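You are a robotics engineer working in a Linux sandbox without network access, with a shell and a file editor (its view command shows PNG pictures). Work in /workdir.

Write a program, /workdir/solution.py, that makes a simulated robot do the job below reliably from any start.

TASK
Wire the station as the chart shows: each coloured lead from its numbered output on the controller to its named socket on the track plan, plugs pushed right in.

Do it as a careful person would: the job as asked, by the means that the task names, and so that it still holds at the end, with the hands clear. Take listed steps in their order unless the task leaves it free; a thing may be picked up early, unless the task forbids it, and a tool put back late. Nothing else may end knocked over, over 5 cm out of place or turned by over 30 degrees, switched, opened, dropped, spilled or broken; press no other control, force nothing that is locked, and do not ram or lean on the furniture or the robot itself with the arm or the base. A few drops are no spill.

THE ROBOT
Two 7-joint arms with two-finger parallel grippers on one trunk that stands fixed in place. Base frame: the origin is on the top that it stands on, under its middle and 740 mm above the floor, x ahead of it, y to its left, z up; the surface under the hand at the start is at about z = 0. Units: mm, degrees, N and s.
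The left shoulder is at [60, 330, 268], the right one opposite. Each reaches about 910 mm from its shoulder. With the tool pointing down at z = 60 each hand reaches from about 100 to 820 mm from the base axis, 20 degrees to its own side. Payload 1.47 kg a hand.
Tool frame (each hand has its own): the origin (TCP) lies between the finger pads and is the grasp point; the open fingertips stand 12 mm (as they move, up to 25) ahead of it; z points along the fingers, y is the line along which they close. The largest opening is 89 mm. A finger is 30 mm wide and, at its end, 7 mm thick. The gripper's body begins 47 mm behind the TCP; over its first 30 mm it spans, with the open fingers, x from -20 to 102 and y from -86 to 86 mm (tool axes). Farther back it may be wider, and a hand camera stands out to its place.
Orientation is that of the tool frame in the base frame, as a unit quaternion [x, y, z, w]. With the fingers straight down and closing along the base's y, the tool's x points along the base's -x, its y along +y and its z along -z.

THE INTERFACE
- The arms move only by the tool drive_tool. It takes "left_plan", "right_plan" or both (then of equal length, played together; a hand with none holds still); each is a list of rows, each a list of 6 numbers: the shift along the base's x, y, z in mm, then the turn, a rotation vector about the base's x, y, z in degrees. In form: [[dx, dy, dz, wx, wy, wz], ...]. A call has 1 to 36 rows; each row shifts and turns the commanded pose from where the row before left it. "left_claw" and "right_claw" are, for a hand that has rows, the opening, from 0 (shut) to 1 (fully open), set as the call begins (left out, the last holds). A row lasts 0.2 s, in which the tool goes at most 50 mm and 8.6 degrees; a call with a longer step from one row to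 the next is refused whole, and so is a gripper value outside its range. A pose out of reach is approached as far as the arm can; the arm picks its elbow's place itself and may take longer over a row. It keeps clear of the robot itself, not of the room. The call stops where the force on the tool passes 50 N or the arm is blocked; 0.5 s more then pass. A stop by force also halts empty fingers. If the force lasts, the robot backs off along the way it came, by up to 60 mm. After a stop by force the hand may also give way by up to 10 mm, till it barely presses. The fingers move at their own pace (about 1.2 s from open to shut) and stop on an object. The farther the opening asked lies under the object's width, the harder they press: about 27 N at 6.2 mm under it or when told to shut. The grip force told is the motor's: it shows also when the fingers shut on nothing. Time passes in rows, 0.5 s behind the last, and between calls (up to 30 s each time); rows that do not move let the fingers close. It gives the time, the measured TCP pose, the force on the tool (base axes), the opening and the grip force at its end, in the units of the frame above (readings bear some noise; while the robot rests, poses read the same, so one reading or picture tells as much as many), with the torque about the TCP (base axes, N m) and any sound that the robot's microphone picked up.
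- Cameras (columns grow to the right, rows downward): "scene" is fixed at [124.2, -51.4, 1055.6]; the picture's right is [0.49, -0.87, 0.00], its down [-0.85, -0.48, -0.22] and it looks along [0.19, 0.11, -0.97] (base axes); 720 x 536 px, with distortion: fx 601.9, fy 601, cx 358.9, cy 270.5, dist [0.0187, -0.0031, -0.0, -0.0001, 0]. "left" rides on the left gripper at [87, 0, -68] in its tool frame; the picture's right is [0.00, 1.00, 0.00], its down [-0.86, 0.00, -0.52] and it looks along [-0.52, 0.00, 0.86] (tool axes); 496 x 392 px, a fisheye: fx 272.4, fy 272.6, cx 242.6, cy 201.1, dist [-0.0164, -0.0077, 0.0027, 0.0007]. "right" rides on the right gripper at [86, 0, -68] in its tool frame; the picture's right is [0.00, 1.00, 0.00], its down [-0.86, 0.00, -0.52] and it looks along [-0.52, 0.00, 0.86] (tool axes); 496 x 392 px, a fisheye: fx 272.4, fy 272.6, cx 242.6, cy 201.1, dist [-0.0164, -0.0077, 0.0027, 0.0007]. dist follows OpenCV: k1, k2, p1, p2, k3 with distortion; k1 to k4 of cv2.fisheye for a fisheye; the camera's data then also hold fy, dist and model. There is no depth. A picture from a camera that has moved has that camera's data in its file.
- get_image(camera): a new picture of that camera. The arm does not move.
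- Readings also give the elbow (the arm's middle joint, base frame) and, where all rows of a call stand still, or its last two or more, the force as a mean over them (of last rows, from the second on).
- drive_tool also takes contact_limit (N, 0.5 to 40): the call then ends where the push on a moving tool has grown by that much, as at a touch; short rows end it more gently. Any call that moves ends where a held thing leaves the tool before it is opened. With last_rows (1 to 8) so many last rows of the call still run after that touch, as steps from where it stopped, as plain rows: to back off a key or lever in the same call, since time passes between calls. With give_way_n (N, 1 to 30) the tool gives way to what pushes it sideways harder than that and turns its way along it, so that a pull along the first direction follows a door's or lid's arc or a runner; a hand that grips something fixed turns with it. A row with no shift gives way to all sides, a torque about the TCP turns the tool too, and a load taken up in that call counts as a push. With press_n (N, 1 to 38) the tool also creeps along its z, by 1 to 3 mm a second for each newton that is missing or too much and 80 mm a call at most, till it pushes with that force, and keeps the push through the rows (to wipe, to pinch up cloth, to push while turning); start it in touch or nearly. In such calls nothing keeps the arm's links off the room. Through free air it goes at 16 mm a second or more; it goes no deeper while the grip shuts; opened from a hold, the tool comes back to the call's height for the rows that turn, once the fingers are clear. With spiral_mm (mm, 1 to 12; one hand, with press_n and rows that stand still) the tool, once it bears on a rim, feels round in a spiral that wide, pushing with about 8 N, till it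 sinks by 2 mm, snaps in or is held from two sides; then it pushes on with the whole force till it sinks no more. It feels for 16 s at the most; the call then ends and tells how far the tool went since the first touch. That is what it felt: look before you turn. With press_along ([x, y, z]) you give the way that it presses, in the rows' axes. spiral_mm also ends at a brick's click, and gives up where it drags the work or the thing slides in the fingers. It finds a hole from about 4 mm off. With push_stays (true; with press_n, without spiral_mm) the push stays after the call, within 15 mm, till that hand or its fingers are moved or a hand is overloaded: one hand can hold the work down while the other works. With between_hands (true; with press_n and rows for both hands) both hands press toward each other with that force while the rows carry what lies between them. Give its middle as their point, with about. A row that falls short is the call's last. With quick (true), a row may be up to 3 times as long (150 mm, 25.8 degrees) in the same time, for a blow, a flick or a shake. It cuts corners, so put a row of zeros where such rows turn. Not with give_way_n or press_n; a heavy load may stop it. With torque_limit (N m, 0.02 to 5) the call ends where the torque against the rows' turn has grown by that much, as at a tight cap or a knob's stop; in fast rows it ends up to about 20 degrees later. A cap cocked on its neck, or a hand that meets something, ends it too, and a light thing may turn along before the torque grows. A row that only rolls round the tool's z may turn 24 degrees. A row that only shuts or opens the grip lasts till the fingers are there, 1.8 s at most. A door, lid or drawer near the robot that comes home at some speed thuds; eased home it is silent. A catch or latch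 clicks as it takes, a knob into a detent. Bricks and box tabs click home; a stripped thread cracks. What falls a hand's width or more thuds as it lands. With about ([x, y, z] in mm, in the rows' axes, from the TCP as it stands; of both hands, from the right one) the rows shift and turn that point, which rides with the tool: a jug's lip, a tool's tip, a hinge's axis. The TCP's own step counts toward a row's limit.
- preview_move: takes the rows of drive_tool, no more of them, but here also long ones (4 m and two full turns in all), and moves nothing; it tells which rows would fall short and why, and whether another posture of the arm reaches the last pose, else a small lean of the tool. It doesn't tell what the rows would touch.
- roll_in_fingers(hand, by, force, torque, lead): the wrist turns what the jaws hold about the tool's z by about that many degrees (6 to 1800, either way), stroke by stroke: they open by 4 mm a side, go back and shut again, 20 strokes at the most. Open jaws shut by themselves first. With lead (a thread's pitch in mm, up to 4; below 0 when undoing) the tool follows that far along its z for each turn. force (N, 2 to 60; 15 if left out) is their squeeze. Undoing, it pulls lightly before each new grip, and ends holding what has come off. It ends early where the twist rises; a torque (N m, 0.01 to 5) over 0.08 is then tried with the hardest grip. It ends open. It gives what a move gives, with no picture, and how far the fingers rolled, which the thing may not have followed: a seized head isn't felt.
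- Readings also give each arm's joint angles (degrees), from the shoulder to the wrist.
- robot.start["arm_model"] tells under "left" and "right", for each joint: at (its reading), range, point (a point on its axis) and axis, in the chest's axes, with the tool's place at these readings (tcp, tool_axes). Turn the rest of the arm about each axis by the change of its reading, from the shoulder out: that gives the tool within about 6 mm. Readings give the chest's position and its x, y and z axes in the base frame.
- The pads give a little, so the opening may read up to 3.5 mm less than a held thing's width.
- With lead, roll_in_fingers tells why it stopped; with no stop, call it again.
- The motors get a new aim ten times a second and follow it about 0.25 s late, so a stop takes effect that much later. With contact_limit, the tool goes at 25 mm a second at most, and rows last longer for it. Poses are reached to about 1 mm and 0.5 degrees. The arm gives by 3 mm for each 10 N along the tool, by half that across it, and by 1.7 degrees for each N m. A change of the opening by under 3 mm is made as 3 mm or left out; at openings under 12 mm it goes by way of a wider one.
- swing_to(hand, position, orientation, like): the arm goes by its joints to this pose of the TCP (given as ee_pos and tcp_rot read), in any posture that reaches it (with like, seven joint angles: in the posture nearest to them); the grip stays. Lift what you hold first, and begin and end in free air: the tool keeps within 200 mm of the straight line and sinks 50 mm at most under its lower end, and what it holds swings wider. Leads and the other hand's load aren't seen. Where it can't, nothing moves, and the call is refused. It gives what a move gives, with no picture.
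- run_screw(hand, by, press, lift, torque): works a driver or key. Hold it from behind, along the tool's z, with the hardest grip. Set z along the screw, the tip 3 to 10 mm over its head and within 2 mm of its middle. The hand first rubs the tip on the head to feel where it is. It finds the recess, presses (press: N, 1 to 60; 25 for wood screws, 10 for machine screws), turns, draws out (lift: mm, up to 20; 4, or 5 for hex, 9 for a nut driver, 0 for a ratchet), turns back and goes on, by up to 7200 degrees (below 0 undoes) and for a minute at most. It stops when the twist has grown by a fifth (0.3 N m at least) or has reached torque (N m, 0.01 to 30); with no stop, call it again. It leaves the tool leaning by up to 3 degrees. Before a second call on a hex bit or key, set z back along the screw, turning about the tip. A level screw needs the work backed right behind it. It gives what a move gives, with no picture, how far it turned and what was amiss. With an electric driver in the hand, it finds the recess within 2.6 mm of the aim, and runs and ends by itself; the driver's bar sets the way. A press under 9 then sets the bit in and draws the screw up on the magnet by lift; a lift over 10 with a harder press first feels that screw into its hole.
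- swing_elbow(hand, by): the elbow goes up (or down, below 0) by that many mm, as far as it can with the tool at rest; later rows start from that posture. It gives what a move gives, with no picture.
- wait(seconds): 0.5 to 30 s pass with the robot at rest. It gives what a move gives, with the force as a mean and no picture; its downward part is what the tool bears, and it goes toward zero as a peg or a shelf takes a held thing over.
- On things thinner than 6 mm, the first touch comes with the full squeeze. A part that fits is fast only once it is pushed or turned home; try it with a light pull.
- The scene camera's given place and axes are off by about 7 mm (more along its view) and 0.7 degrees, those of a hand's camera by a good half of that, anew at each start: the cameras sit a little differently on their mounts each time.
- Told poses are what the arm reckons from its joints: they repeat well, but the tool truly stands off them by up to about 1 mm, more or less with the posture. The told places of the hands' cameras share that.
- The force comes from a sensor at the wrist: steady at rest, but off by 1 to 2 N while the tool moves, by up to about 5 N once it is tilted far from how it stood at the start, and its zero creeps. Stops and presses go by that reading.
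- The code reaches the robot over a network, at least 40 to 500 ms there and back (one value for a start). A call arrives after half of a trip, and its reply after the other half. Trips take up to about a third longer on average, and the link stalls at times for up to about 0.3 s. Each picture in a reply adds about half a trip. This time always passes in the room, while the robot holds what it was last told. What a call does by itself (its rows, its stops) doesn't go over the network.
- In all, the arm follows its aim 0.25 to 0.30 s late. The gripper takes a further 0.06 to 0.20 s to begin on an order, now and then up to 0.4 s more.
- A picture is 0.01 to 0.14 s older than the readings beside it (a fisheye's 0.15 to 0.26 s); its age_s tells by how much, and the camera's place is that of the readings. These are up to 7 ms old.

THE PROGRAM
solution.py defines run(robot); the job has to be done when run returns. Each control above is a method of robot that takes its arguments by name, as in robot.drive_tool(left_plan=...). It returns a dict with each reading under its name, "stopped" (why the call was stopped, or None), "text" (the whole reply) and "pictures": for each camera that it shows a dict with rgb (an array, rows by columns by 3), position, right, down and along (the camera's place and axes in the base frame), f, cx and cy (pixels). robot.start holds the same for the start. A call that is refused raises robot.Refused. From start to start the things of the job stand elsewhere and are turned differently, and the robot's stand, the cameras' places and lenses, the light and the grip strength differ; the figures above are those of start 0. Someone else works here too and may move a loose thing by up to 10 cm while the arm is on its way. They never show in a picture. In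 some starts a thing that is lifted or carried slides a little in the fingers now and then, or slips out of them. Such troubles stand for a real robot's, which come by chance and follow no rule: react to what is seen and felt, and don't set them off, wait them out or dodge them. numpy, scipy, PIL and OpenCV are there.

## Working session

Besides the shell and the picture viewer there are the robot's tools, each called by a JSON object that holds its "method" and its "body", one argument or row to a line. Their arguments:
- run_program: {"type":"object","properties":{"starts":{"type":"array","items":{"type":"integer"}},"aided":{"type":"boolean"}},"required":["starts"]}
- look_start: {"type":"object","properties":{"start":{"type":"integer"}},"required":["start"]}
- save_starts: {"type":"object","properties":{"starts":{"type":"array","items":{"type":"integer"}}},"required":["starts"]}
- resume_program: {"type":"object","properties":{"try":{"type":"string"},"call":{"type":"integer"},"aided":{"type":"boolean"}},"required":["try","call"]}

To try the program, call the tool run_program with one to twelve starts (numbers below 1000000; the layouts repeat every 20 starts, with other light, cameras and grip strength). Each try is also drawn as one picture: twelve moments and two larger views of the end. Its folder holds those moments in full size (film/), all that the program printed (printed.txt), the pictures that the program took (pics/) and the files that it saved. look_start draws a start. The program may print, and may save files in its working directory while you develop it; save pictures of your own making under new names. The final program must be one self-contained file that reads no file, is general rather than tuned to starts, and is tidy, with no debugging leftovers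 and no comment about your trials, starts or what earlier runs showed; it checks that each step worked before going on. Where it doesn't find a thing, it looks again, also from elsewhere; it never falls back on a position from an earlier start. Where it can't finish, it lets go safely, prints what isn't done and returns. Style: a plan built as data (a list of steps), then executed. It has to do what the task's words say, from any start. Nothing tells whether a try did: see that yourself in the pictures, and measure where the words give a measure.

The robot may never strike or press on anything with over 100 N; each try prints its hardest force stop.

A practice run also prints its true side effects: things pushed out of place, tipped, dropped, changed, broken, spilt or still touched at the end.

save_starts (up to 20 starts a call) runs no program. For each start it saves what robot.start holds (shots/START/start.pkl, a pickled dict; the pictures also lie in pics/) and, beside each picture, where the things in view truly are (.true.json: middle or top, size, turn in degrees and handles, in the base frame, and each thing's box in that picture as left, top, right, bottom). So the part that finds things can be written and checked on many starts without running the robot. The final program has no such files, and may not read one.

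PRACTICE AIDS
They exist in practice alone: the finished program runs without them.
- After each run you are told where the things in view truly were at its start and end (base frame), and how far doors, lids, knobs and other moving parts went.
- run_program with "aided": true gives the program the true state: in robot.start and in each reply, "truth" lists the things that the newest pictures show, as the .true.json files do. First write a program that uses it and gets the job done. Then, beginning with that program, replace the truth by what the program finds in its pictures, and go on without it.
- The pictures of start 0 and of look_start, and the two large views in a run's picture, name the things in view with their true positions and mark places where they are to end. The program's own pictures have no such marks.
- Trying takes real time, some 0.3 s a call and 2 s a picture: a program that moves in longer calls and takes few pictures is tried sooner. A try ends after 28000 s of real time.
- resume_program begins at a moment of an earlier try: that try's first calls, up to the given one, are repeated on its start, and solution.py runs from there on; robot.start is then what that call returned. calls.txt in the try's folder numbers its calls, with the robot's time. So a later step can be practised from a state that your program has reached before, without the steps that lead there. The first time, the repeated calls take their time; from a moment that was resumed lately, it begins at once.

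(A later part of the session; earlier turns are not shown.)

```bash
cd /workdir/dev; cat src/10_base.py src/20_plugs.py
```

```text
import copy
import itertools
from collections import Counter
from contextlib import contextmanager, suppress
from dataclasses import dataclass, replace
from functools import partial

import cv2
import numpy as np
from scipy.optimize import least_squares, linear_sum_assignment
from scipy.spatial.transform import Rotation

SIDE = {"left": 1, "right": -1}
UP = np.array([0.0, 0.0, 1.0])

# The equipment, in mm. Station axes: origin at output 4, x toward the track plan, y to the left.
BOARD_TOP, PLAN_TOP, CONTROLLER_TOP = 12.0, 38.0, 48.0
OUTPUTS = {f"output {n}": (0, 42 * (4 - n), CONTROLLER_TOP) for n in range(1, 8)}
PLAN_SOCKETS = {name: (x, y, PLAN_TOP) for name, (x, y) in {
    "LAMPS": (177, 105), "WEST": (113, 85), "LOOP": (153, 5), "MAIN": (113, 0),
    "YARD": (181, -85), "EAST": (113, -85), "SIGNAL": (139, -135)}.items()}
SOCKETS = {**OUTPUTS, **PLAN_SOCKETS}
BOARD = (-50, -425, 0), (215, 425, BOARD_TOP)
CONTROLLER = (-35, -152, 0), (30, 152, CONTROLLER_TOP)
TRACK_PLAN = (75, -153, 0), (206, 153, PLAN_TOP)
HALF_BODY, HALF_WIDTH, PIN, SLEEVE = 13.0, 6.0, 10.0, 10.0

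# The hand, in tool axes.
CAMERA, FINGERTIP, HALF_FINGER = np.array([87.0, 0, -68]), 25.0, 15.0
OPEN_TIPS = np.array([[15, -51.9, 10.1], [15, 51.9, 10.1]])


class Trouble(Exception):
    """A step did not work."""


class Refusal(Trouble):
    """A move was not begun."""


# ---------------------------------------------------------------- geometry

def turn(axis, degrees):
    """The rotation matrix, or an array of them, about the x, y or z axis."""
    cross = np.cross(np.eye(3), np.eye(3)["xyz".index(axis)])
    angle = np.radians(degrees)[..., None, None]
    return np.eye(3) + np.sin(angle) * cross + (1 - np.cos(angle)) * (cross @ cross)


def unit(vectors):
    return vectors / np.linalg.norm(vectors, axis=-1, keepdims=True)


def wrapped(degrees):
    return (degrees + 180) % 360 - 180


def ramp(values, low, high):
    return np.clip((values - low) / (high - low), 0, 1)


@dataclass
class Pose:
    """A place with axes, or an array of them."""
    at: np.ndarray
    axes: np.ndarray

    def __getitem__(self, index):
        return Pose(self.at[index], self.axes[index])

    @property
    def yaw(self):
        return np.degrees(np.arctan2(-self.axes[0, 1], self.axes[1, 1]))

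    @property
    def stance(self):
        return np.r_[self.at, self.yaw, np.degrees(np.arctan2(self.axes[2, 0], -self.axes[2, 2]))]

    def to_base(self, points):
        origin = self.at if self.at.ndim == 1 else self.at[..., None, :]
        return np.asarray(points, float) @ self.axes.swapaxes(-1, -2) + origin

    def to_local(self, points):
        return (np.asarray(points, float) - self.at) @ self.axes

    def within(self, frame):
        return Pose(frame.to_local(self.at), frame.axes.T @ self.axes)

    def step_to(self, other):
        """Shift and rotation vector (degrees) that lead to the other pose."""
        return np.r_[other.at - self.at, Rotation.from_matrix(other.axes @ self.axes.T).as_rotvec(degrees=True)]

    def stepped(self, step):
        return Pose(self.at + step[:3], Rotation.from_rotvec(step[3:], degrees=True).as_matrix() @ self.axes)


BASE = Pose(np.zeros(3), np.eye(3))


def tool_pose(stance):
    """A stance is x, y, z, yaw, lean: fingers down, camera toward the robot, then leant (camera up) and yawed."""
    stance = np.asarray(stance, float)
    return Pose(stance[..., :3], turn("z", stance[..., 3]) @ turn("y", 180 + stance[..., 4]))


def stance_with(own_point, at, yaw, lean):
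    """The stance that puts a point of the tool at a place."""
    return np.r_[at - tool_pose([0, 0, 0, yaw, lean]).to_base(own_point), yaw, lean]


def raised(stance, by):
    return stance + np.multiply.outer(by, [0, 0, 1, 0, 0])


class View:
    """A picture of a hand's fisheye camera. `mount` corrects its told place and axes, `grey` its colours."""

    def __init__(self, picture, tool, opening, mount, grey=np.ones(3)):
        self.picture, self.tool, self.opening, self.grey = picture, tool, opening, grey
        self.rgb = (picture["rgb"] / grey).astype(np.float32)
        told = np.array([picture["right"], picture["down"], picture["along"]], float).T
        self.camera = Pose(picture["position"] + told @ mount[:3],
                           told @ Rotation.from_rotvec(mount[3:], degrees=True).as_matrix())

    def remounted(self, mount):
        return View(self.picture, self.tool, self.opening, mount, self.grey)

    def within(self, frame):
        """The same view, with its poses in the axes of a frame."""
        view = copy.copy(self)
        view.camera, view.tool = self.camera.within(frame), self.tool.within(frame)
        return view

    def project(self, points):
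        p, k = self.picture, self.picture["dist"]
        q = self.camera.to_local(points)
        off_axis = np.hypot(q[..., 0], q[..., 1]) + 1e-9
        angle = np.arctan2(off_axis, q[..., 2])
        scale = angle * np.polyval([k[3], k[2], k[1], k[0], 1], angle ** 2) / off_axis
        return np.stack([p["f"] * q[..., 0] * scale + p["cx"], p["fy"] * q[..., 1] * scale + p["cy"]], -1)

    def scale(self, point):
        """Pixels to the mm at a point."""
        return self.picture["f"] / np.linalg.norm(point - self.camera.at)

    def sample(self, image, points, outside=0):
        """An image of this view, read where a grid of points shows."""
        pixels = self.project(points).astype(np.float32)
        return cv2.remap(image, pixels[..., 0], pixels[..., 1], cv2.INTER_LINEAR, borderValue=outside)

    def clear(self, things=()):
        """1 where the picture shows the room; 0 on the hand, in the dark corners and on things (their corners)."""
        height, width = self.rgb.shape[:2]
        mask = np.zeros((height, width), np.uint8)
        cv2.circle(mask, (width // 2, height // 2), int(0.55 * width), 1, -1)
        mask[-48:] = 0
        gap, tip = self.opening / 2, FINGERTIP - 13 * (self.opening / 89) ** 3
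        parts = (((gap - 1, gap + 9, tip + 2), (gap - 1, gap + 15, -20)), ((gap - 1, gap + 22, -12), (gap + 4, gap + 55, -50)))
        fingers = [self.tool.to_base([(x, side * y, z) for inner, outer, z in part for y in (inner, outer) for x in (-16, 17)])
                   for side in (-1, 1) for part in parts]
        for corners in (*fingers, *things):
            cv2.fillConvexPoly(mask, cv2.convexHull(self.project(corners).astype(np.int32)), 0)
        return mask.astype(np.float32)


def box_corners(centre, half_width, half_height):
    return centre + np.array(list(itertools.product((-1, 1), repeat=3))) * [half_width, half_width, half_height]


def level_grid(centre, half_x, half_y, pitch):
    """A level grid of points round a centre, x along its rows and y along its columns."""
    xs, ys = (np.arange(-round(half / pitch), round(half / pitch) + 1) * pitch for half in (half_x, half_y))
    return np.stack(np.broadcast_arrays(xs[:, None], ys[None, :], 0.0), -1) + centre


def surface_height(points):
    """The height of what is under points (station axes)."""
    return np.max([high[2] * ((points[..., :2] > low[:2]) & (points[..., :2] < high[:2])).all(-1)
                   for low, high in (BOARD, CONTROLLER, TRACK_PLAN)], 0)


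# ---------------------------------------------------------------- finding the station

def socket_likeness(view, grid, pitch, on_plan):
    """How much each grid point looks like a socket: a dark disc on the plan, a rimmed hole on the controller."""
    reach = 11.5 if on_plan else 6.5
    radius = np.linalg.norm(level_grid(np.zeros(3), reach, reach, pitch), axis=-1)
    rim, outside = (0.2, 1.0) if on_plan else (1.0, 0.4)
    top = view.sample(view.rgb.mean(2), grid)
    scores = []
    for hole in (0.0, 0.9):  # the metal in a socket may catch the light
        pattern = np.select([radius < 2.7, radius < 4.0, radius < 8.3], [hole, rim, 0.1 if on_plan else outside], outside)
        pattern = cv2.GaussianBlur(pattern.astype(np.float32), (0, 0), 0.6 / pitch)
        scores.append(cv2.matchTemplate(top, pattern, cv2.TM_CCOEFF_NORMED))
    score = np.pad(np.maximum(*scores), radius.shape[0] // 2)
    return score * cv2.erode(view.sample(view.clear(), grid), np.ones(radius.shape, np.uint8))


def peaks(score, least, apart):
    """Row and column of each local maximum, the best first."""
    found = np.argwhere((score >= cv2.dilate(score, np.ones((apart, apart), np.uint8))) & (score > least))
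    return found[np.argsort(-score[tuple(found.T)])]


def find_station(view):
    """The station's rough pose from the pattern of the plan's sockets, or None."""
    grid = level_grid(np.r_[view.camera.at[:2], PLAN_TOP], 320, 380, 1.0)
    discs = grid[tuple(peaks(socket_likeness(view, grid, 1.0, True), 0.6, 15)[:30].T)]
    pattern = np.array(list(PLAN_SOCKETS.values()), float)
    best, best_count = None, 4.5
    for (a, b), (p, q) in itertools.product(itertools.combinations(pattern, 2), itertools.permutations(discs, 2)):
        span = np.linalg.norm(b - a)
        if span > 150 and abs(np.linalg.norm(q - p) - span) < 0.04 * span:
            axes = turn("z", np.degrees(np.arctan2((q - p)[1], (q - p)[0]) - np.arctan2((b - a)[1], (b - a)[0])))
            station = Pose((p + q - axes @ (a + b)) / 2, axes)
            misses = np.linalg.norm(station.to_base(pattern)[:, None] - discs, axis=2).min(1)
            count = np.clip(1 - (misses / 8) ** 2, 0, 1).sum()
            if count > best_count:
                best, best_count = station, count
    return best


def spot_socket(view, place, on_plan, within):
    """The middle of the socket that shows near a place, or None."""
    grid = level_grid(place, within + 12, within + 12, 0.25)
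    score = socket_likeness(view, grid, 0.25, on_plan)
    score[np.linalg.norm(grid - place, axis=-1) > within] = 0
    best = np.unravel_index(score.argmax(), score.shape)
    return grid[best] if score[best] > 0.65 else None


def spot_fingertips(views):
    """The pixels of the outer corners of the two open fingertips, which stand dark against a changing ground."""
    shades = [np.minimum(shade, 0.75 * np.median(shade)) for shade in (view.rgb.mean(2) for view in views)]
    round_tip = level_grid(np.zeros(3), 17, 17, 0.2)[..., [2, 0, 1]]
    pattern = cv2.GaussianBlur(np.float32(np.sign(level_grid(np.zeros(3), 5, 5, 0.2)[..., :2].max(-1))), (0, 0), 2)
    view, pixels = views[0], []
    for tip in OPEN_TIPS:
        grid = view.tool.to_base(tip + round_tip * np.sign(tip))
        score = sum(cv2.matchTemplate(view.sample(shade, grid), pattern, cv2.TM_CCOEFF_NORMED) for shade in shades)
        score = np.pad(score, len(pattern) // 2)
        pixels.append(view.project(grid[np.unravel_index(score.argmax(), score.shape)]))
    return np.array(pixels)


def calibrate(views, station):
    """Fit the camera's mount and the station's pose to the fingertips and the sockets in several views."""
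    mount, tips = np.zeros(6), spot_fingertips(views)
    for within in (12, 3):
        sights = []
        for view in views:
            spotted = {name: spot_socket(view.remounted(mount), station.to_base(place), name in PLAN_SOCKETS, within)
                       for name, place in SOCKETS.items()}
            spotted = {name: view.remounted(mount).project(at) for name, at in spotted.items() if at is not None}
            if spotted:
                sights.append((view, [SOCKETS[name] for name in spotted], np.array(list(spotted.values()))))

        def moved(values):
            return station.stepped(np.r_[values[6:9], 0, 0, values[9]])

        def misses(values):
            sways = values[10:].reshape(-1, 6) * np.repeat([0.5, 0.1], 3)  # each told pose is a little off
            pixels = [view.remounted(values[:6] + sway).project(moved(values).to_base(places)) - seen
                      for (view, places, seen), sway in zip(sights, sways)]
            pixels.append(views[0].remounted(values[:6]).project(views[0].tool.to_base(OPEN_TIPS)) - tips)
            return np.r_[np.vstack(pixels).ravel(), values[:3] / 8, values[3:6] / 2, moved(values).at[2], values[10:] * 0.3]

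        if sum(len(places) for _, places, _ in sights) < 20:
            raise Trouble("too few sockets show")
        fit = least_squares(misses, np.r_[mount, np.zeros(4 + 6 * len(sights))], loss="soft_l1", f_scale=within / 6)
        mount, station = fit.x[:6], moved(fit.x)
    tip_misses = views[0].remounted(mount).project(views[0].tool.to_base(OPEN_TIPS)) - tips
    if np.percentile(np.abs(fit.fun), 80) > 0.8 or np.abs(tip_misses).max() > 1.5 or abs(station.at[2]) > 1.5:
        raise Trouble("the sockets do not match the station's drawing")
    return mount, station


# ---------------------------------------------------------------- finding plugs

# Hue in degrees, and the saturations from which a pixel begins to count and fully counts.
TINTS = {"red": (3, 0.25, 0.50), "orange": (22, 0.56, 0.72), "yellow": (47, 0.40, 0.65), "green": (123, 0.15, 0.36),
         "blue": (221, 0.27, 0.46), "purple": (269, 0.16, 0.36)}
COLOURS = (*TINTS, "white")


@dataclass(eq=False)
class Plug:
    """The middle of a plug's body, its yaw (0 with the pin toward the robot) and how steeply the pin points down."""
    centre: np.ndarray
    yaw: float
    pitch: float = 0.0
    score: float = 0.0

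    @property
    def frame(self):
        """x runs along the pin, y is level."""
        return tool_pose([*self.centre, self.yaw, -self.pitch])

    def along(self, distance):
        return self.centre + np.multiply.outer(distance, self.frame.axes[:, 0])

    def changed(self, by):
        """The plug after a change of x, y, z, yaw and pitch."""
        return Plug(self.centre + by[:3], self.yaw + by[3], self.pitch + by[4], self.score)

    def to_base(self, frame):
        return Plug(frame.to_base(self.centre), self.yaw + frame.yaw, self.pitch, self.score)


def board_grey(view, station):
    """The colour of the grey board in a view."""
    spots = station.to_base(level_grid(np.array([85, 0, BOARD_TOP]), 120, 400, 5))
    bare = (np.abs(station.to_local(spots)[..., 1]) > 185) & (view.sample(view.clear(), spots) > 0.99)
    return np.median(view.sample(view.rgb, spots)[bare], 0) * view.grey if bare.sum() > 200 else view.grey


def colour_likeness(rgb, colour):
    """0 to 1 for each pixel of a picture whose grey board reads 1."""
    rgb = cv2.GaussianBlur(rgb, (0, 0), 0.7)
    hue, saturation, value = cv2.split(cv2.cvtColor(rgb, cv2.COLOR_RGB2HSV))
    if colour == "white":  # paler than the track plan; brighter, or else a little warmer, than glare and metal
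        ground = np.clip(cv2.morphologyEx(value, cv2.MORPH_OPEN, np.ones((45, 45), np.uint8)), 0.35, 0.7)
        warmth = rgb @ np.float32([1, 1, -2]) / (value + 0.01) + 0.1 * ramp(value, 1.55, 1.9)
        return ramp(warmth, 0.02, 0.10) * ramp(saturation, 0.19, 0.155) * ramp(value / ground, 1.15, 1.5)
    wanted, low, high = TINTS[colour]
    spread = 9 if wanted < 60 else 20
    off = np.abs(wrapped(hue - wanted))
    return ramp(saturation, low, high) * ramp(off, 1.6 * spread, 0.8 * spread) * ramp(value, 0.12, 0.25)


def visible(view, points):
    """Whether points (station axes) show in a view, hidden neither by the fingers nor by the two boxes."""
    sight = points[:, None] + unit(view.camera.at - points)[:, None] * np.arange(5, 80, 6)[:, None]
    return (view.sample(view.clear(), points[None])[0] > 0.9) & (sight[..., 2] > surface_height(sight)).all(1)


def thick_spots(view, likeness, near, reach):
    """Points on the lines of sight to whatever has a colour and is thicker than a cord."""
    grid = level_grid(np.r_[near[:2], 25], reach, reach, 1.5)
    thick = cv2.morphologyEx(view.sample(likeness, grid), cv2.MORPH_OPEN, cv2.getStructuringElement(cv2.MORPH_ELLIPSE, (5, 5)))
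    spots = cv2.GaussianBlur(thick, (0, 0), 4) - cv2.GaussianBlur(thick, (0, 0), 10)
    return grid[tuple(peaks(spots, 0.1, 11)[:12].T)]


# Places along and beside a plug, with weights that add up to 1 where just the plug and its sleeve have the colour.
PROBES = np.array([(ahead, aside, weight / (len(aheads) * len(asides))) for aheads, asides, weight in (
    ((-10, -5, 0, 5, 10), (-4, 0, 4), 0.75), ((-17, -21, -25), (0,), 0.25), ((-12, -4, 4, 12), (-11, 11), -0.5),
    ((-22, 22), (-7, 7), -0.35), ((21, 25), (-2, 2), -0.25)) for ahead in aheads for aside in asides])


def guess_plug(views, likenesses, view, spot):
    """The plug that best explains a spot of one view in all of them. One that lies flat is preferred."""
    heights = np.arange(6.0, 111, 2)
    centres = view.camera.at + np.outer((heights - view.camera.at[2]) / (spot - view.camera.at)[2], spot - view.camera.at)
    lifts = heights - surface_height(centres) - HALF_WIDTH
    possible = (lifts > -1) & visible(view, centres)
    if not possible.any():
        return Plug(spot, 0.0)
    centres, lifts = centres[possible], lifts[possible]
    pitches, yaws = (grid.ravel() for grid in np.meshgrid([-25, 0, 25, 50, 75], np.arange(0, 360, 15)))
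    axes = tool_pose(np.c_[np.zeros((len(yaws), 3)), yaws, -pitches]).axes[..., 0]
    total, count = 0, 0
    for other, likeness in zip(views, likenesses):
        aside = unit(np.cross(axes, (centres - other.camera.at)[:, None]))
        points = centres[:, None, None] + PROBES[:, :1] * axes[:, None] + PROBES[:, 1:2] * aside[:, :, None]
        scores = other.sample(likeness, points.reshape(-1, len(PROBES), 3)) @ PROBES[:, 2]
        shows = visible(other, centres)[:, None]
        total, count = total + shows * scores.reshape(len(centres), -1), count + shows
    scores = total / count - 0.05 * (lifts[:, None] > 1) - 0.05 * (pitches != 0) - 0.1 * (count < len(views))
    height, direction = np.unravel_index(scores.argmax(), scores.shape)
    return Plug(centres[height], yaws[direction], pitches[direction], scores.max())


def pixels_round(view, ends, radius):
    """Column and row of the clear pixels that show what lies within a radius of the line between two points."""
    mask = np.zeros(view.rgb.shape[:2], np.uint8)
    cv2.line(mask, *view.project(ends).round().astype(int).tolist(), 1, int(2 * radius * view.scale(ends.mean(0))))
    return np.argwhere(mask * view.clear())[:, ::-1]


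def drawn(view, plug, pixels, blur):
    """How much of each pixel the coloured part of a plug covers, with blurred edges."""
    depth = np.full(len(pixels), -np.inf)
    for rings in (((HALF_BODY - 0.3, 5.7), (0.3 - HALF_BODY, 5.7)), ((-HALF_BODY, 3.4), (-HALF_BODY - SLEEVE - 6, 1.4))):
        corners = [(ahead, y, z) for ahead, half in rings for y in (-half, half) for z in (-half, half)]
        corners = view.project(plug.frame.to_base(corners))
        hull = corners[cv2.convexHull(corners.astype(np.float32), returnPoints=False)[:, 0]]
        edges = np.roll(hull, -1, 0) - hull
        inward = np.c_[-edges[:, 1], edges[:, 0]] / np.linalg.norm(edges, axis=1)[:, None]
        depth = np.maximum(depth, (pixels @ inward.T - (hull * inward).sum(1)).min(1))
    return 0.5 + 0.5 * np.tanh(depth / (2 * blur))


def overlap(expected, seen):
    return np.minimum(expected, seen).sum() / (np.maximum(expected, seen).sum() + 20)


def fit_plug(views, colour, guess, freedom):
    """Fit a plug's outline to views. `freedom` lists the changes by which it may well differ from the guess."""
    def moved(amounts):
        return guess.changed(amounts @ freedom)

    amounts = np.zeros(len(freedom))
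    likenesses = [colour_likeness(view.rgb, colour) for view in views]
    for margin, blur in ((9, 2.0), (3.5, 0.0)):
        plug, patches = moved(amounts), []
        for view, likeness in zip(views, likenesses):
            scale = view.scale(plug.centre)
            pixels = pixels_round(view, plug.along([HALF_BODY - 4, -HALF_BODY]), HALF_WIDTH + 1 + margin)
            seen = cv2.GaussianBlur(likeness, (0, 0), blur * scale + 0.3)[pixels[:, 1], pixels[:, 0]]
            patches.append((view, pixels, seen, scale))

        def misses(values):
            return np.concatenate([(drawn(view, moved(values), pixels, 0.5 + 0.6 * blur * scale) - seen) / scale
                                   for view, pixels, seen, scale in patches] + [values])

        amounts = least_squares(lambda values: misses(values - 1), amounts + 1, diff_step=0.01, max_nfev=25).x - 1
    plug = moved(amounts)
    return replace(plug, score=min(overlap(drawn(view, plug, pixels, 0.5), seen) for view, pixels, seen, _ in patches))


SLIDING, TUMBLING = np.diag([15.0, 15, 8, 30, 20])[[0, 1, 3]], np.diag([15.0, 15, 8, 30, 20])


def settled(plug):
    """A fitted plug, corrected by what the surface or the socket that bears it allows."""
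    for socket in SOCKETS.values():
        if plug.pitch > 65 and np.linalg.norm(plug.centre[:2] - socket[:2]) < 5:
            return replace(plug, centre=np.r_[socket[:2], plug.centre[2]], pitch=90.0)
    flat = surface_height(plug.centre) + HALF_WIDTH
    pitch = max(plug.pitch, -np.degrees(np.arcsin(ramp(plug.centre[2] - flat, 0, HALF_BODY))))
    pitch -= np.clip(pitch, -1.5, 1.5)
    height = flat + HALF_BODY * abs(np.sin(np.radians(pitch)))
    if abs(plug.pitch) > 20 or plug.centre[2] > height + 2.5:
        return plug
    return replace(plug, centre=np.r_[plug.centre[:2], height], pitch=pitch)


def find_plugs(views, colour, near, reach, count, known):
    """The likeliest loose plugs of a colour round a point. `known` lists the corners of things to be overlooked."""
    likenesses = [colour_likeness(view.rgb, colour) * view.clear(known) for view in views]
    guesses = [guess_plug(views, likenesses, view, spot)
               for view, likeness in zip(views, likenesses) for spot in thick_spots(view, likeness, near, reach)]
    found, taken = [], []
    for guess in sorted(guesses, key=lambda guess: -guess.score):
        if len(found) == count or guess.score < 0.45:
            break
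        showing = [view for view in views if visible(view, guess.centre[None])[0]]
        if all(np.linalg.norm(guess.centre - place) > 14 for place in taken):
            plug = fit_plug(showing, colour, guess, TUMBLING if len(showing) > 1 else SLIDING)
            note("  plug?", colour, len(showing), plug.centre.round(1), "yaw %.1f pitch %.1f  %.2f %.2f" % (plug.yaw, plug.pitch, guess.score, plug.score))
            taken.append(guess.centre)
            if plug.score > 0.55:
                found.append(replace(settled(plug), score=(plug.score + guess.score) / 2))
    return found


def cord_points(view, place):
    """The points round a socket, from its middle, at which a cord shows, if it lies there."""
    grid = level_grid(place + 2 * UP, 16, 16, 0.5)
    likeness = np.max([colour_likeness(view.rgb, colour) for colour in COLOURS], 0) * view.clear()
    return grid[cv2.morphologyEx(view.sample(np.float32(likeness), grid), cv2.MORPH_OPEN, np.ones((4, 4))) > 0.5] - place


def seated_plug(socket, yaw=0.0):
    return Plug(np.array(SOCKETS[socket]) + HALF_BODY * UP, yaw, 90.0)


def colour_evidence(view):
    """For each colour a picture: 1 on that colour, -1 on the ground, 0 where other cords or the hand hide both."""
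    likenesses = {colour: colour_likeness(view.rgb, colour) for colour in COLOURS}
    evidence = {}
    for colour, own in likenesses.items():
        others = cv2.dilate(np.max([likenesses[other] for other in COLOURS if other != colour], 0), np.ones((3, 3)))
        if colour == "white":  # a standing white plug can be told only from dark ground
            own = np.maximum(ramp(view.rgb.max(2), 0.5, 0.85), others)
        evidence[colour] = np.float32((own - (1 - own) * (1 - others)) * view.clear())
    return evidence


def outline_fits(view, evidence, plug):
    """How well a standing plug's outline fits, from 6 mm lower to 14 higher (rows) and 4 to either side, in half mm."""
    across = np.array([UP, unit(np.cross(UP, view.camera.at - plug.centre)), np.zeros(3)])
    grid = plug.centre + level_grid(np.zeros(3), 25, 12, 0.5) @ across
    shape = np.float32(drawn(view, plug, view.project(grid).reshape(-1, 2), 0.1).reshape(grid.shape[:2]))
    outline = shape - cv2.GaussianBlur(shape, (0, 0), 4)
    seen = view.sample(evidence, plug.centre + level_grid(np.array([4, 0, 0]), 35, 16, 0.5) @ across)
    return cv2.matchTemplate(seen, outline, cv2.TM_CCORR) / np.abs(outline).sum()


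def standing_heights(views, plugs):
    """How far over its seat each plug (by colour and socket) shows in low views; infinite if it does not show."""
    heights = np.arange(-2, 9.1, 0.5)
    fits = {key: [0 * heights] for key in plugs}
    for view in views:
        evidence = colour_evidence(view)
        found = {key: outline_fits(view, evidence[key[0]], plug) for key, plug in plugs.items()
                 if np.linalg.norm(view.camera.at - plug.centre) < 330 and unit(view.camera.at - plug.centre)[2] < 0.8}
        for key, fit in found.items():
            common = sum(found.values())[4:23, 2:-2]  # what all plugs share is the view's own error
            row, column = np.unravel_index(common.argmax(), common.shape)
            fits[key].append(fit[row:row + len(heights), column:column + 5].max(1))
    note("  fits", {key[1]: "%.2f" % np.max(fit) for key, fit in fits.items()})
    return {key: heights[sum(fit).argmax()] if np.max(fit) > 0.08 else np.inf for key, fit in fits.items()}
```

```bash
cd /workdir/dev; cat src/22_chart.py src/25_room.py src/30_arm.py
```

```text
# ---------------------------------------------------------------- reading the chart

def chart_frame(station):
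    """About where the chart leans behind the station: z runs up its face."""
    return Pose(station.to_base([250, 0, 90]), station.axes @ turn("y", 30))


def bar_ends(likeness):
    """The left and right end of the long coloured bar in a picture of the chart, or None."""
    _, labels, stats, _ = cv2.connectedComponentsWithStats(np.uint8(likeness > 0.5))
    for label, (left, _, width, height, area) in enumerate(stats):
        if 140 < width < 240 and height < 35 and area > 4 * width:
            rows, columns = np.nonzero(labels == label)
            line = np.polyfit(columns, rows, 1)
            return [(column, np.polyval(line, column)) for column in (left, left + width - 1)]
    return None


def cut_out(ink):
    left, top, width, height = cv2.boundingRect(np.uint8(ink > 0.5))
    if min(width, height) < 4:
        raise Trouble("a word of the chart does not show")
    return ink[top:top + height, left:left + width]


def lettered(word):
    """A word in narrow, bold capitals."""
    letters = []
    for letter in word:
        drawn = cut_out(np.float32(cv2.putText(np.zeros((80, 80), np.uint8), letter, (10, 60), 0, 2, 1, 10)))
        letters.append(np.pad(cv2.resize(drawn, ({"I": 9, "M": 33, "W": 33}.get(letter, 20), 48)), ((0, 0), (1, 2))))
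    return cut_out(np.hstack(letters))


def word_likeness(word, other):
    """Up to 1 for two words of the same shape and proportions."""
    shapes = [cv2.resize(ink, (60, 20), interpolation=cv2.INTER_AREA) for ink in (word, other)]
    shapes = [(cv2.GaussianBlur(shape, (0, 0), 1.5) - cv2.GaussianBlur(shape, (0, 0), 5)).ravel() for shape in shapes]
    return np.corrcoef(shapes)[0, 1] - abs(np.log(word.shape[1] * other.shape[0] / (word.shape[0] * other.shape[1])))


def read_chart(view, station):
    """For each colour, its output and its socket on the plan."""
    grid = level_grid(np.array([-150, 0, 0]), 190, 300, 1.0)[..., [2, 1, 0]] * -1
    flat = view.sample(view.rgb, chart_frame(station).to_base(grid))
    bars = {colour: bar_ends(colour_likeness(flat, colour)) for colour in TINTS}
    if None in bars.values():
        raise Trouble("not all bars of the chart show")
    ends = np.array(list(bars.values()))
    heights = ends[..., 1].mean(1)
    rows = np.round((heights - heights.min()) / np.median(np.diff(np.sort(heights)))).astype(int)
    readings = []
    for numbers in (rows + first for first in (1, 2) if rows.max() + first <= len(OUTPUTS)):
        straight = np.array([[(0, 60 * number), (380, 60 * number)] for number in numbers], float)
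        chart = cv2.warpPerspective(flat.mean(2), cv2.findHomography(ends.reshape(-1, 2), straight.reshape(-1, 2))[0], (560, 460))
        patches = [chart[60 * row + 22:60 * row + 72, 395:545] for row in range(len(OUTPUTS))]
        words = [cut_out(np.float32(ramp(patch, np.percentile(patch, 80), patch.min()))) for patch in patches]
        likenesses = np.array([[word_likeness(word, lettered(name)) for name in PLAN_SOCKETS] for word in words])
        lines, names = linear_sum_assignment(-likenesses)
        colours = dict(zip(numbers, bars))
        readings.append((likenesses[lines, names].min(), {
            colours.get(line + 1, "white"): (f"output {line + 1}", list(PLAN_SOCKETS)[name]) for line, name in zip(lines, names)}))
        note("chart", likenesses[lines, names].round(2), (likenesses[lines, names] - np.sort(likenesses, 1)[:, -2]).round(2))
    sureness, wiring = max(readings, key=lambda reading: reading[0], default=(0, {}))
    if sureness < 0.1 or len(wiring) < len(COLOURS):
        raise Trouble("the chart cannot be read")
    return wiring


# ---------------------------------------------------------------- kinematics and clearance

class Chain:
    """An arm's kinematics, for arrays of postures."""

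    def __init__(self, start, hand):
        model = start["arm_model"][hand]
        chest = Pose(np.array(start["chest position"]), np.array(start["chest axes"]).T)
        self.zero = np.array(model["at"])
        self.low, self.high = np.array(model["range"]).T
        self.points = chest.to_base(model["point"])
        self.spins = np.array([unit(chest.axes @ axis) for axis in model["axis"]])
        self.crosses = np.array([np.cross(np.eye(3), axis) for axis in self.spins])
        self.tool = Pose(chest.to_base(model["tcp"]), chest.axes @ np.array(model["tool_axes"]).T)

    def forward(self, joints):
        """The tool's pose, and a point and the direction of each joint's axis."""
        angles = np.radians(joints - self.zero)[..., None, None]
        turns = np.eye(3) + np.sin(angles) * self.crosses + (1 - np.cos(angles)) * (self.crosses @ self.crosses)
        axes, shift, points, spins = np.zeros(joints.shape[:-1] + (3, 3)) + np.eye(3), 0, [], []
        for index, (point, spin) in enumerate(zip(self.points, self.spins)):
            points.append(axes @ point + shift)
            spins.append(axes @ spin)
            axes = axes @ turns[..., index, :, :]
            shift = points[-1] - axes @ point
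        return Pose(axes @ self.tool.at + shift, axes @ self.tool.axes), np.stack(points, -2), np.stack(spins, -2)

    def rates(self, joints):
        """The tool's pose, and for each joint how fast it shifts (in 300 mm) and turns the tool."""
        tool, points, spins = self.forward(joints)
        return tool, np.concatenate([np.cross(spins, tool.at[..., None, :] - points) / 300, spins], -1)

    def solve(self, joints, goal, rounds):
        """The joints that reach a pose by the least motion, as the arm itself picks them, and whether they do."""
        for _ in range(rounds):
            tool, rates = self.rates(joints)
            twist = np.cross(tool.axes, goal.axes, axis=-2).sum(-1) / 2
            error = np.concatenate([(goal.at - tool.at) / 300, twist], -1)
            change = rates @ np.linalg.solve(rates.swapaxes(-1, -2) @ rates + 1e-3 * np.eye(6), error[..., None])
            joints = np.clip(joints + np.clip(np.degrees(change[..., 0]), -25, 25), self.low, self.high)
        return joints, (np.linalg.norm(error, axis=-1) < 0.02) & ((tool.axes * goal.axes).sum((-1, -2)) > 2)

    def follow(self, joints, stances):
        """The postures along a path of stances (its steps on the first axis), and whether all are reached."""
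        postures, reached = [], True
        for stance in stances:
            joints, fine = self.solve(joints, tool_pose(stance), 3)
            postures.append(joints)
            reached = reached & fine
        return np.array(postures), reached

    def swayed(self, joints):
        """Postures with the elbow a little to one side, then to the other, as the arm may come to stand."""
        sway = 11 * np.linalg.svd(self.rates(joints)[1])[0][..., -1]
        return np.vstack([joints + sway, joints - sway])

    def strain(self, joints):
        """0 in an easy posture, 1 at a joint's limit or where the arm can hardly move some way."""
        rates = self.rates(joints)[1]
        agility = np.sqrt(np.abs(np.linalg.det(rates.swapaxes(-1, -2) @ rates)))
        slack = np.minimum(joints - self.low, self.high - joints).min(-1)
        return np.maximum(ramp(slack, 22, 3), ramp(agility, 0.6, 0.1))

    def links(self, joints):
        """The tool's pose, and the middles of the balls (of LINK_RADII) that cover the arm's links."""
        tool, points, spins = self.forward(joints)
        shoulder, upper, elbow, wrist, flange = (points[..., index, :] for index in (1, 2, 3, 4, 6))
        bend = wrist + ((elbow - wrist) * spins[..., 4, :]).sum(-1, keepdims=True) * spins[..., 4, :]
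        balls = [shoulder + (upper - shoulder) * share for share in (0.3, 0.65)] + [elbow]
        balls += [bend + (wrist - bend) * share for share in (0.1, 0.33, 0.56, 0.78, 1)]
        balls += [flange - tool.axes[..., 2] * back for back in (97, 50, 5)]
        return tool, np.stack(balls, -2)


LINK_RADII = np.array([60, 60, 75, 55, 50, 50, 55, 60, 46, 44, 42])


def hand_balls(opening):
    """Rows of x, y, z (tool axes), radius and wanted room, for balls that cover the hand."""
    gap, balls = opening / 2, []
    for side in (-1, 1):
        balls += [(x, side * (gap + 3.5), FINGERTIP - 3.5, 3, 2) for x in (-11.5, 0, 11.5)]
        balls += [(x, side * (gap + 11), z, 3, 3) for x in (-12.5, 12.5) for z in (9, -4, -17)]
        balls += [(0, side * (gap + 7), z, 7, 3) for z in (4, -12)]
        balls += [(0, side * (gap + y), z, 13, 6) for y, z in ((18, -32), (38, -52), (38, -70))]
        balls += [(0, side * y, z, radius, 8) for y, z, radius in ((12, -67, 22), (27, -90, 28), (16, -122, 37))]
        balls += [(x, side * 9, z, 9, 10) for x, z in ((95, -68), (107, -83), (79, -74))]
    return np.array(balls + [(88, 0, -92, 14, 10), (62, 0, -106, 12, 10)], float)


def block(frame, low, high, rounding=0.0):
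    """An obstacle as one row: middle, axes, half sizes and rounding."""
    low, high = np.array(low, float), np.array(high, float)
    return np.r_[frame.to_base((low + high) / 2), frame.axes.ravel(), (high - low) / 2, rounding]


def furniture(station):
    """What stands round the arms: table, equipment, chart, walls, the clutter at both ends, and the camera's mast."""
    boom = Pose(np.array([0.0, 0, 110]), turn("y", -15))
    return [block(station, low, high) for low, high in (
        ((-900, -900, -99), (900, 900, 0)), BOARD, CONTROLLER, TRACK_PLAN, ((248, -295, 0), (420, 295, 90)),
        ((420, -900, 0), (500, 900, 900)), ((225, -900, 635), (420, 900, 900)), ((-900, -900, 0), (900, -715, 900)),
        ((-200, -780, 0), (300, -470, 120)), ((-200, 445, 0), (300, 900, 35)))] + [
        block(chart_frame(station), (0, -255, 0), (30, 255, 300)), block(boom, (-35, -35, 0), (35, 35, 650)),
        block(BASE, (-50, -50, 0), (50, 50, 70)), block(BASE, (0, -35, 0), (88, 35, 125))]


def plug_block(plug):
    sleeve = SLEEVE * (plug.pitch > 70)
    return block(plug.frame, (-HALF_BODY - sleeve, -HALF_WIDTH, -HALF_WIDTH), (HALF_BODY, HALF_WIDTH, HALF_WIDTH))


def cord_block(plug):
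    """Where the cord of a seated plug rises."""
    return block(plug.frame, (-HALF_BODY - 65, 0, 0), (0, 0, 0))


def distances(points, blocks):
    """How far each point lies from the nearest block."""
    points, nearest = points.astype(np.float32), np.inf
    for row in np.array(blocks, np.float32):
        outside = np.maximum(np.abs((points - row[:3]) @ row[3:12].reshape(3, 3)) - row[12:15], 0)
        nearest = np.minimum(nearest, np.sqrt(np.einsum("...i,...i", outside, outside)) - row[15])
    return nearest


def hand_crowding(tool, opening, blocks):
    """0 where the hand has room to spare, 1 or more where it touches a block."""
    balls = hand_balls(opening)
    room = distances(tool.to_base(balls[:, :3]), blocks) - balls[:, 3]
    return np.maximum(1 - room / balls[:, 4], 0).max(-1)


def cord_nearness(tool, cords):
    """About how many of some cords the shut hand may catch on."""
    balls = hand_balls(2 * HALF_WIDTH)
    centres = tool.to_base(balls[:, :3])
    return sum(ramp((distances(centres, [cord]) - balls[:, 3]).min(-1), 25, -10) for cord in cords)


def arm_crowding(chain, joints, blocks):
    """The same for the links, also among themselves."""
    tool, links = chain.links(joints)
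    room = (distances(links, blocks) - LINK_RADII).min(-1)
    ends = np.concatenate([links[..., 6:, :], tool.to_base([(0, 0, -85), (0, 0, -15), (90, 0, -78)])], -2)
    column = chain.points[0] - np.outer([0, 80, 160, 230], UP)
    trunk = np.concatenate([links[..., :2, :], np.broadcast_to(column, joints.shape[:-1] + (4, 3))], -2)
    apart = np.linalg.norm(ends[..., None, :] - trunk[..., None, :, :], axis=-1).min(-1)
    own_room = (apart - 65 - np.r_[LINK_RADII[6:], 55, 35, 28]).min(-1)
    return np.maximum(1 - np.minimum(room, own_room) / 30, 0)


def penalty(*levels):
    """A cost that grows with each level and bars any that reaches 1."""
    return sum(np.where(level < 1, level ** 2, np.inf) for level in levels)


# ---------------------------------------------------------------- the arms

PARKED = np.array([50.0, -40, -55, 120, -30, 95, -130])  # the wide side of the shoulder is turned from the board
FELL_SHORT = "the arm fell short"
SEEDS = np.random.default_rng(0).uniform([-50, -60, -70, 70, -120, 20, -170], [110, 30, 70, 160, 120, 130, 170], (90, 7))


def rows_between(start, goal, speed):
    """Equal rows from one pose to another; speed 1 is nearly the most that a row allows."""
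    step = start.step_to(goal)
    count = int(np.ceil(max(np.linalg.norm(step[:3]) / 46, np.linalg.norm(step[3:]) / 8.2, 1e-6) / speed))
    return [step / count] * count


class Arm:
    """One arm with its hand and camera. `aim` is the commanded pose, `pose` the measured one."""

    def __init__(self, robot, hand):
        self.robot, self.hand, self.side = robot, hand, SIDE[hand]
        self.chain = Chain(robot.start, hand)
        self.mount, self.grey = np.zeros(6), np.full(3, 100.0)
        self.station = Pose(np.array([180.0, 30, 0]), np.eye(3))  # the nearest it can stand, until it has been seen
        self.snapped = False
        self.read(robot.start)
        self.aim = self.pose

    def read(self, reply):
        self.pose = Pose(np.array(reply[f"{self.hand}_ee_pos"], float),
                         Rotation.from_quat(reply[f"{self.hand}_tcp_rot"]).as_matrix())
        self.joints = np.array(reply[f"{self.hand}_joint angles"], float)
        self.opening = reply[f"{self.hand}_opening"]
        self.stopped = reply["stopped"] or (FELL_SHORT if "out of reach" in reply["text"] else None)
        self.snapped |= "snap" in reply["text"].partition("heard:")[2].split("\n")[0]

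    def call(self, control, **arguments):
        try:
            self.read(control(**arguments))
        except self.robot.Refused as refusal:
            raise Refusal(f"the {self.hand} arm refuses a move: {refusal}") from None

    @property
    def holds_plug(self):
        return 10 < self.opening < 13.5

    def drive(self, rows, opening=None, **options):
        """Play rows; returns why they were not played to the end, or None."""
        if opening is not None:
            options[f"{self.hand}_claw"] = min(opening / 89, 1.0)
        for first in range(0, len(rows), 36):
            part = rows[first:first + 36]
            self.call(self.robot.drive_tool, **{f"{self.hand}_plan": np.array(part).tolist()}, **options)
            for row in part:
                self.aim = self.aim.stepped(row)
            if self.stopped or np.linalg.norm(self.aim.at - self.pose.at) > 8:
                self.aim = self.pose
                return self.stopped or FELL_SHORT
        return None

    def shift(self, by, speed, **options):
        return self.drive(rows_between(self.aim, Pose(self.aim.at + by, self.aim.axes), speed), **options)

    def move(self, *stances, speed=1.0, **options):
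        goals = [tool_pose(stance) for stance in stances]
        legs = zip([self.aim] + goals, goals)
        return self.drive([row for start, goal in legs for row in rows_between(start, goal, speed)], **options)

    def can_pass(self, stances):
        """Whether the robot's own checks let the tool go through some stances."""
        goals = [tool_pose(stance) for stance in stances]
        rows = [start.step_to(goal).tolist() for start, goal in zip([self.aim] + goals, goals)]
        with suppress(self.robot.Refused):
            return f"{self.hand} hand would fall short" not in self.robot.preview_move(**{f"{self.hand}_plan": rows})
        return False

    def settle(self, stance):
        """Take up what the tool still lacks of a stance."""
        lack = stance[:3] - self.pose.at
        if np.linalg.norm(lack) > 0.6:
            self.drive([np.r_[np.clip(lack, -3, 3), 0, 0, 0], np.zeros(6)])

    def grip(self, opening):
        self.drive([np.zeros(6)], opening)

    def swing(self, joints):
        goal = self.chain.forward(joints)[0]
        self.call(self.robot.swing_to, hand=self.hand, position=goal.at.tolist(), like=joints.tolist(),
                  orientation=Rotation.from_matrix(goal.axes).as_quat().tolist())
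        self.aim = self.pose if self.stopped else goal
        if self.stopped:
            raise Trouble(f"the {self.hand} arm was stopped on its way")

    def look(self):
        self.call(self.robot.wait, seconds=0.5)  # pictures lag behind the readings
        picture = self.robot.get_image(camera=self.hand)["pictures"][self.hand]
        return View(picture, self.pose, self.opening, self.mount, self.grey)

    def blocks(self, joints):
        """This arm in a posture, as obstacles for the other one."""
        tool, links = self.chain.links(joints)
        housing = self.chain.points[1] - self.side * 75 * self.chain.forward(joints)[2][1]
        balls = [*zip(links, LINK_RADII), (housing, 65), (tool.to_base([20, 0, -60]), 100)]
        foot = self.chain.points[0] * [1, 1, 0]
        return [block(BASE, at, at, radius + 25) for at, radius in balls] + [block(BASE, foot, self.chain.points[0], 95)]

    def posture_cost(self, joints, blocks):
        return penalty(arm_crowding(self.chain, joints, blocks), self.chain.strain(joints))

    def postures(self, stance, blocks, count):
        """Different postures that reach a stance, the roomiest first, and their costs."""
        joints, reached = self.chain.solve(np.vstack([self.joints, SEEDS]), tool_pose(stance), 25)
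        joints = joints[reached]
        costs = self.posture_cost(joints, blocks) + (np.abs(joints - self.joints) / 500).sum(-1) ** 2 / 3
        chosen = []
        for index in np.argsort(costs):
            if np.isfinite(costs[index]) and all(np.abs(joints[index] - joints[other]).max() > 18 for other in chosen):
                chosen.append(index)
        return joints[chosen[:count]], costs[chosen[:count]]

    def way_to(self, goal, blocks, spread):
        """Postures between which the joints can move evenly to a goal, straying by about a spread, and touch nothing."""
        def crowding(joints):
            hand = hand_crowding(self.chain.forward(joints)[0], self.opening, blocks)
            return np.maximum(hand, arm_crowding(self.chain, joints, blocks))

        first, last = np.maximum(crowding(np.array([self.joints, goal])) + 0.05, 0.7)
        allowed = np.maximum(np.linspace(first, min(first, 1) - first + 0.5, 24), max(min(first, 1), last))[:, None]
        vias = (self.joints + goal) / 2 + np.random.default_rng(spread).normal(0, spread, (1 + 6 * spread, 7))
        vias = np.clip(vias, self.chain.low + 8, self.chain.high - 8)
        path = np.concatenate([np.linspace(self.joints, vias, 12), np.linspace(vias, goal, 12)])
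        length = np.linalg.norm(np.diff(self.chain.links(path)[1], axis=0), axis=-1).sum(0).max(-1)
        costs = np.where((crowding(path) <= allowed).all(0), length, np.inf)
        if np.isinf(costs.min()):
            raise Refusal("the way is not free")
        return [vias[costs.argmin()], goal] if spread else [goal]

    def travel(self, goal, blocks):
        """Bring the empty hand to a posture, by ever wider ways until one is free."""
        for spread in (0, 15, 35, 60):
            with suppress(Refusal):
                for via in self.way_to(goal, blocks, spread):
                    pieces = int(np.ceil((np.abs(via - self.joints) / [50, 50, 50, 50, 70, 70, 120]).max()))
                    for joints in np.linspace(self.joints, via, pieces + 1)[1:]:
                        self.swing(joints)
                return
        raise Refusal(f"the {self.hand} arm finds no free way")
```

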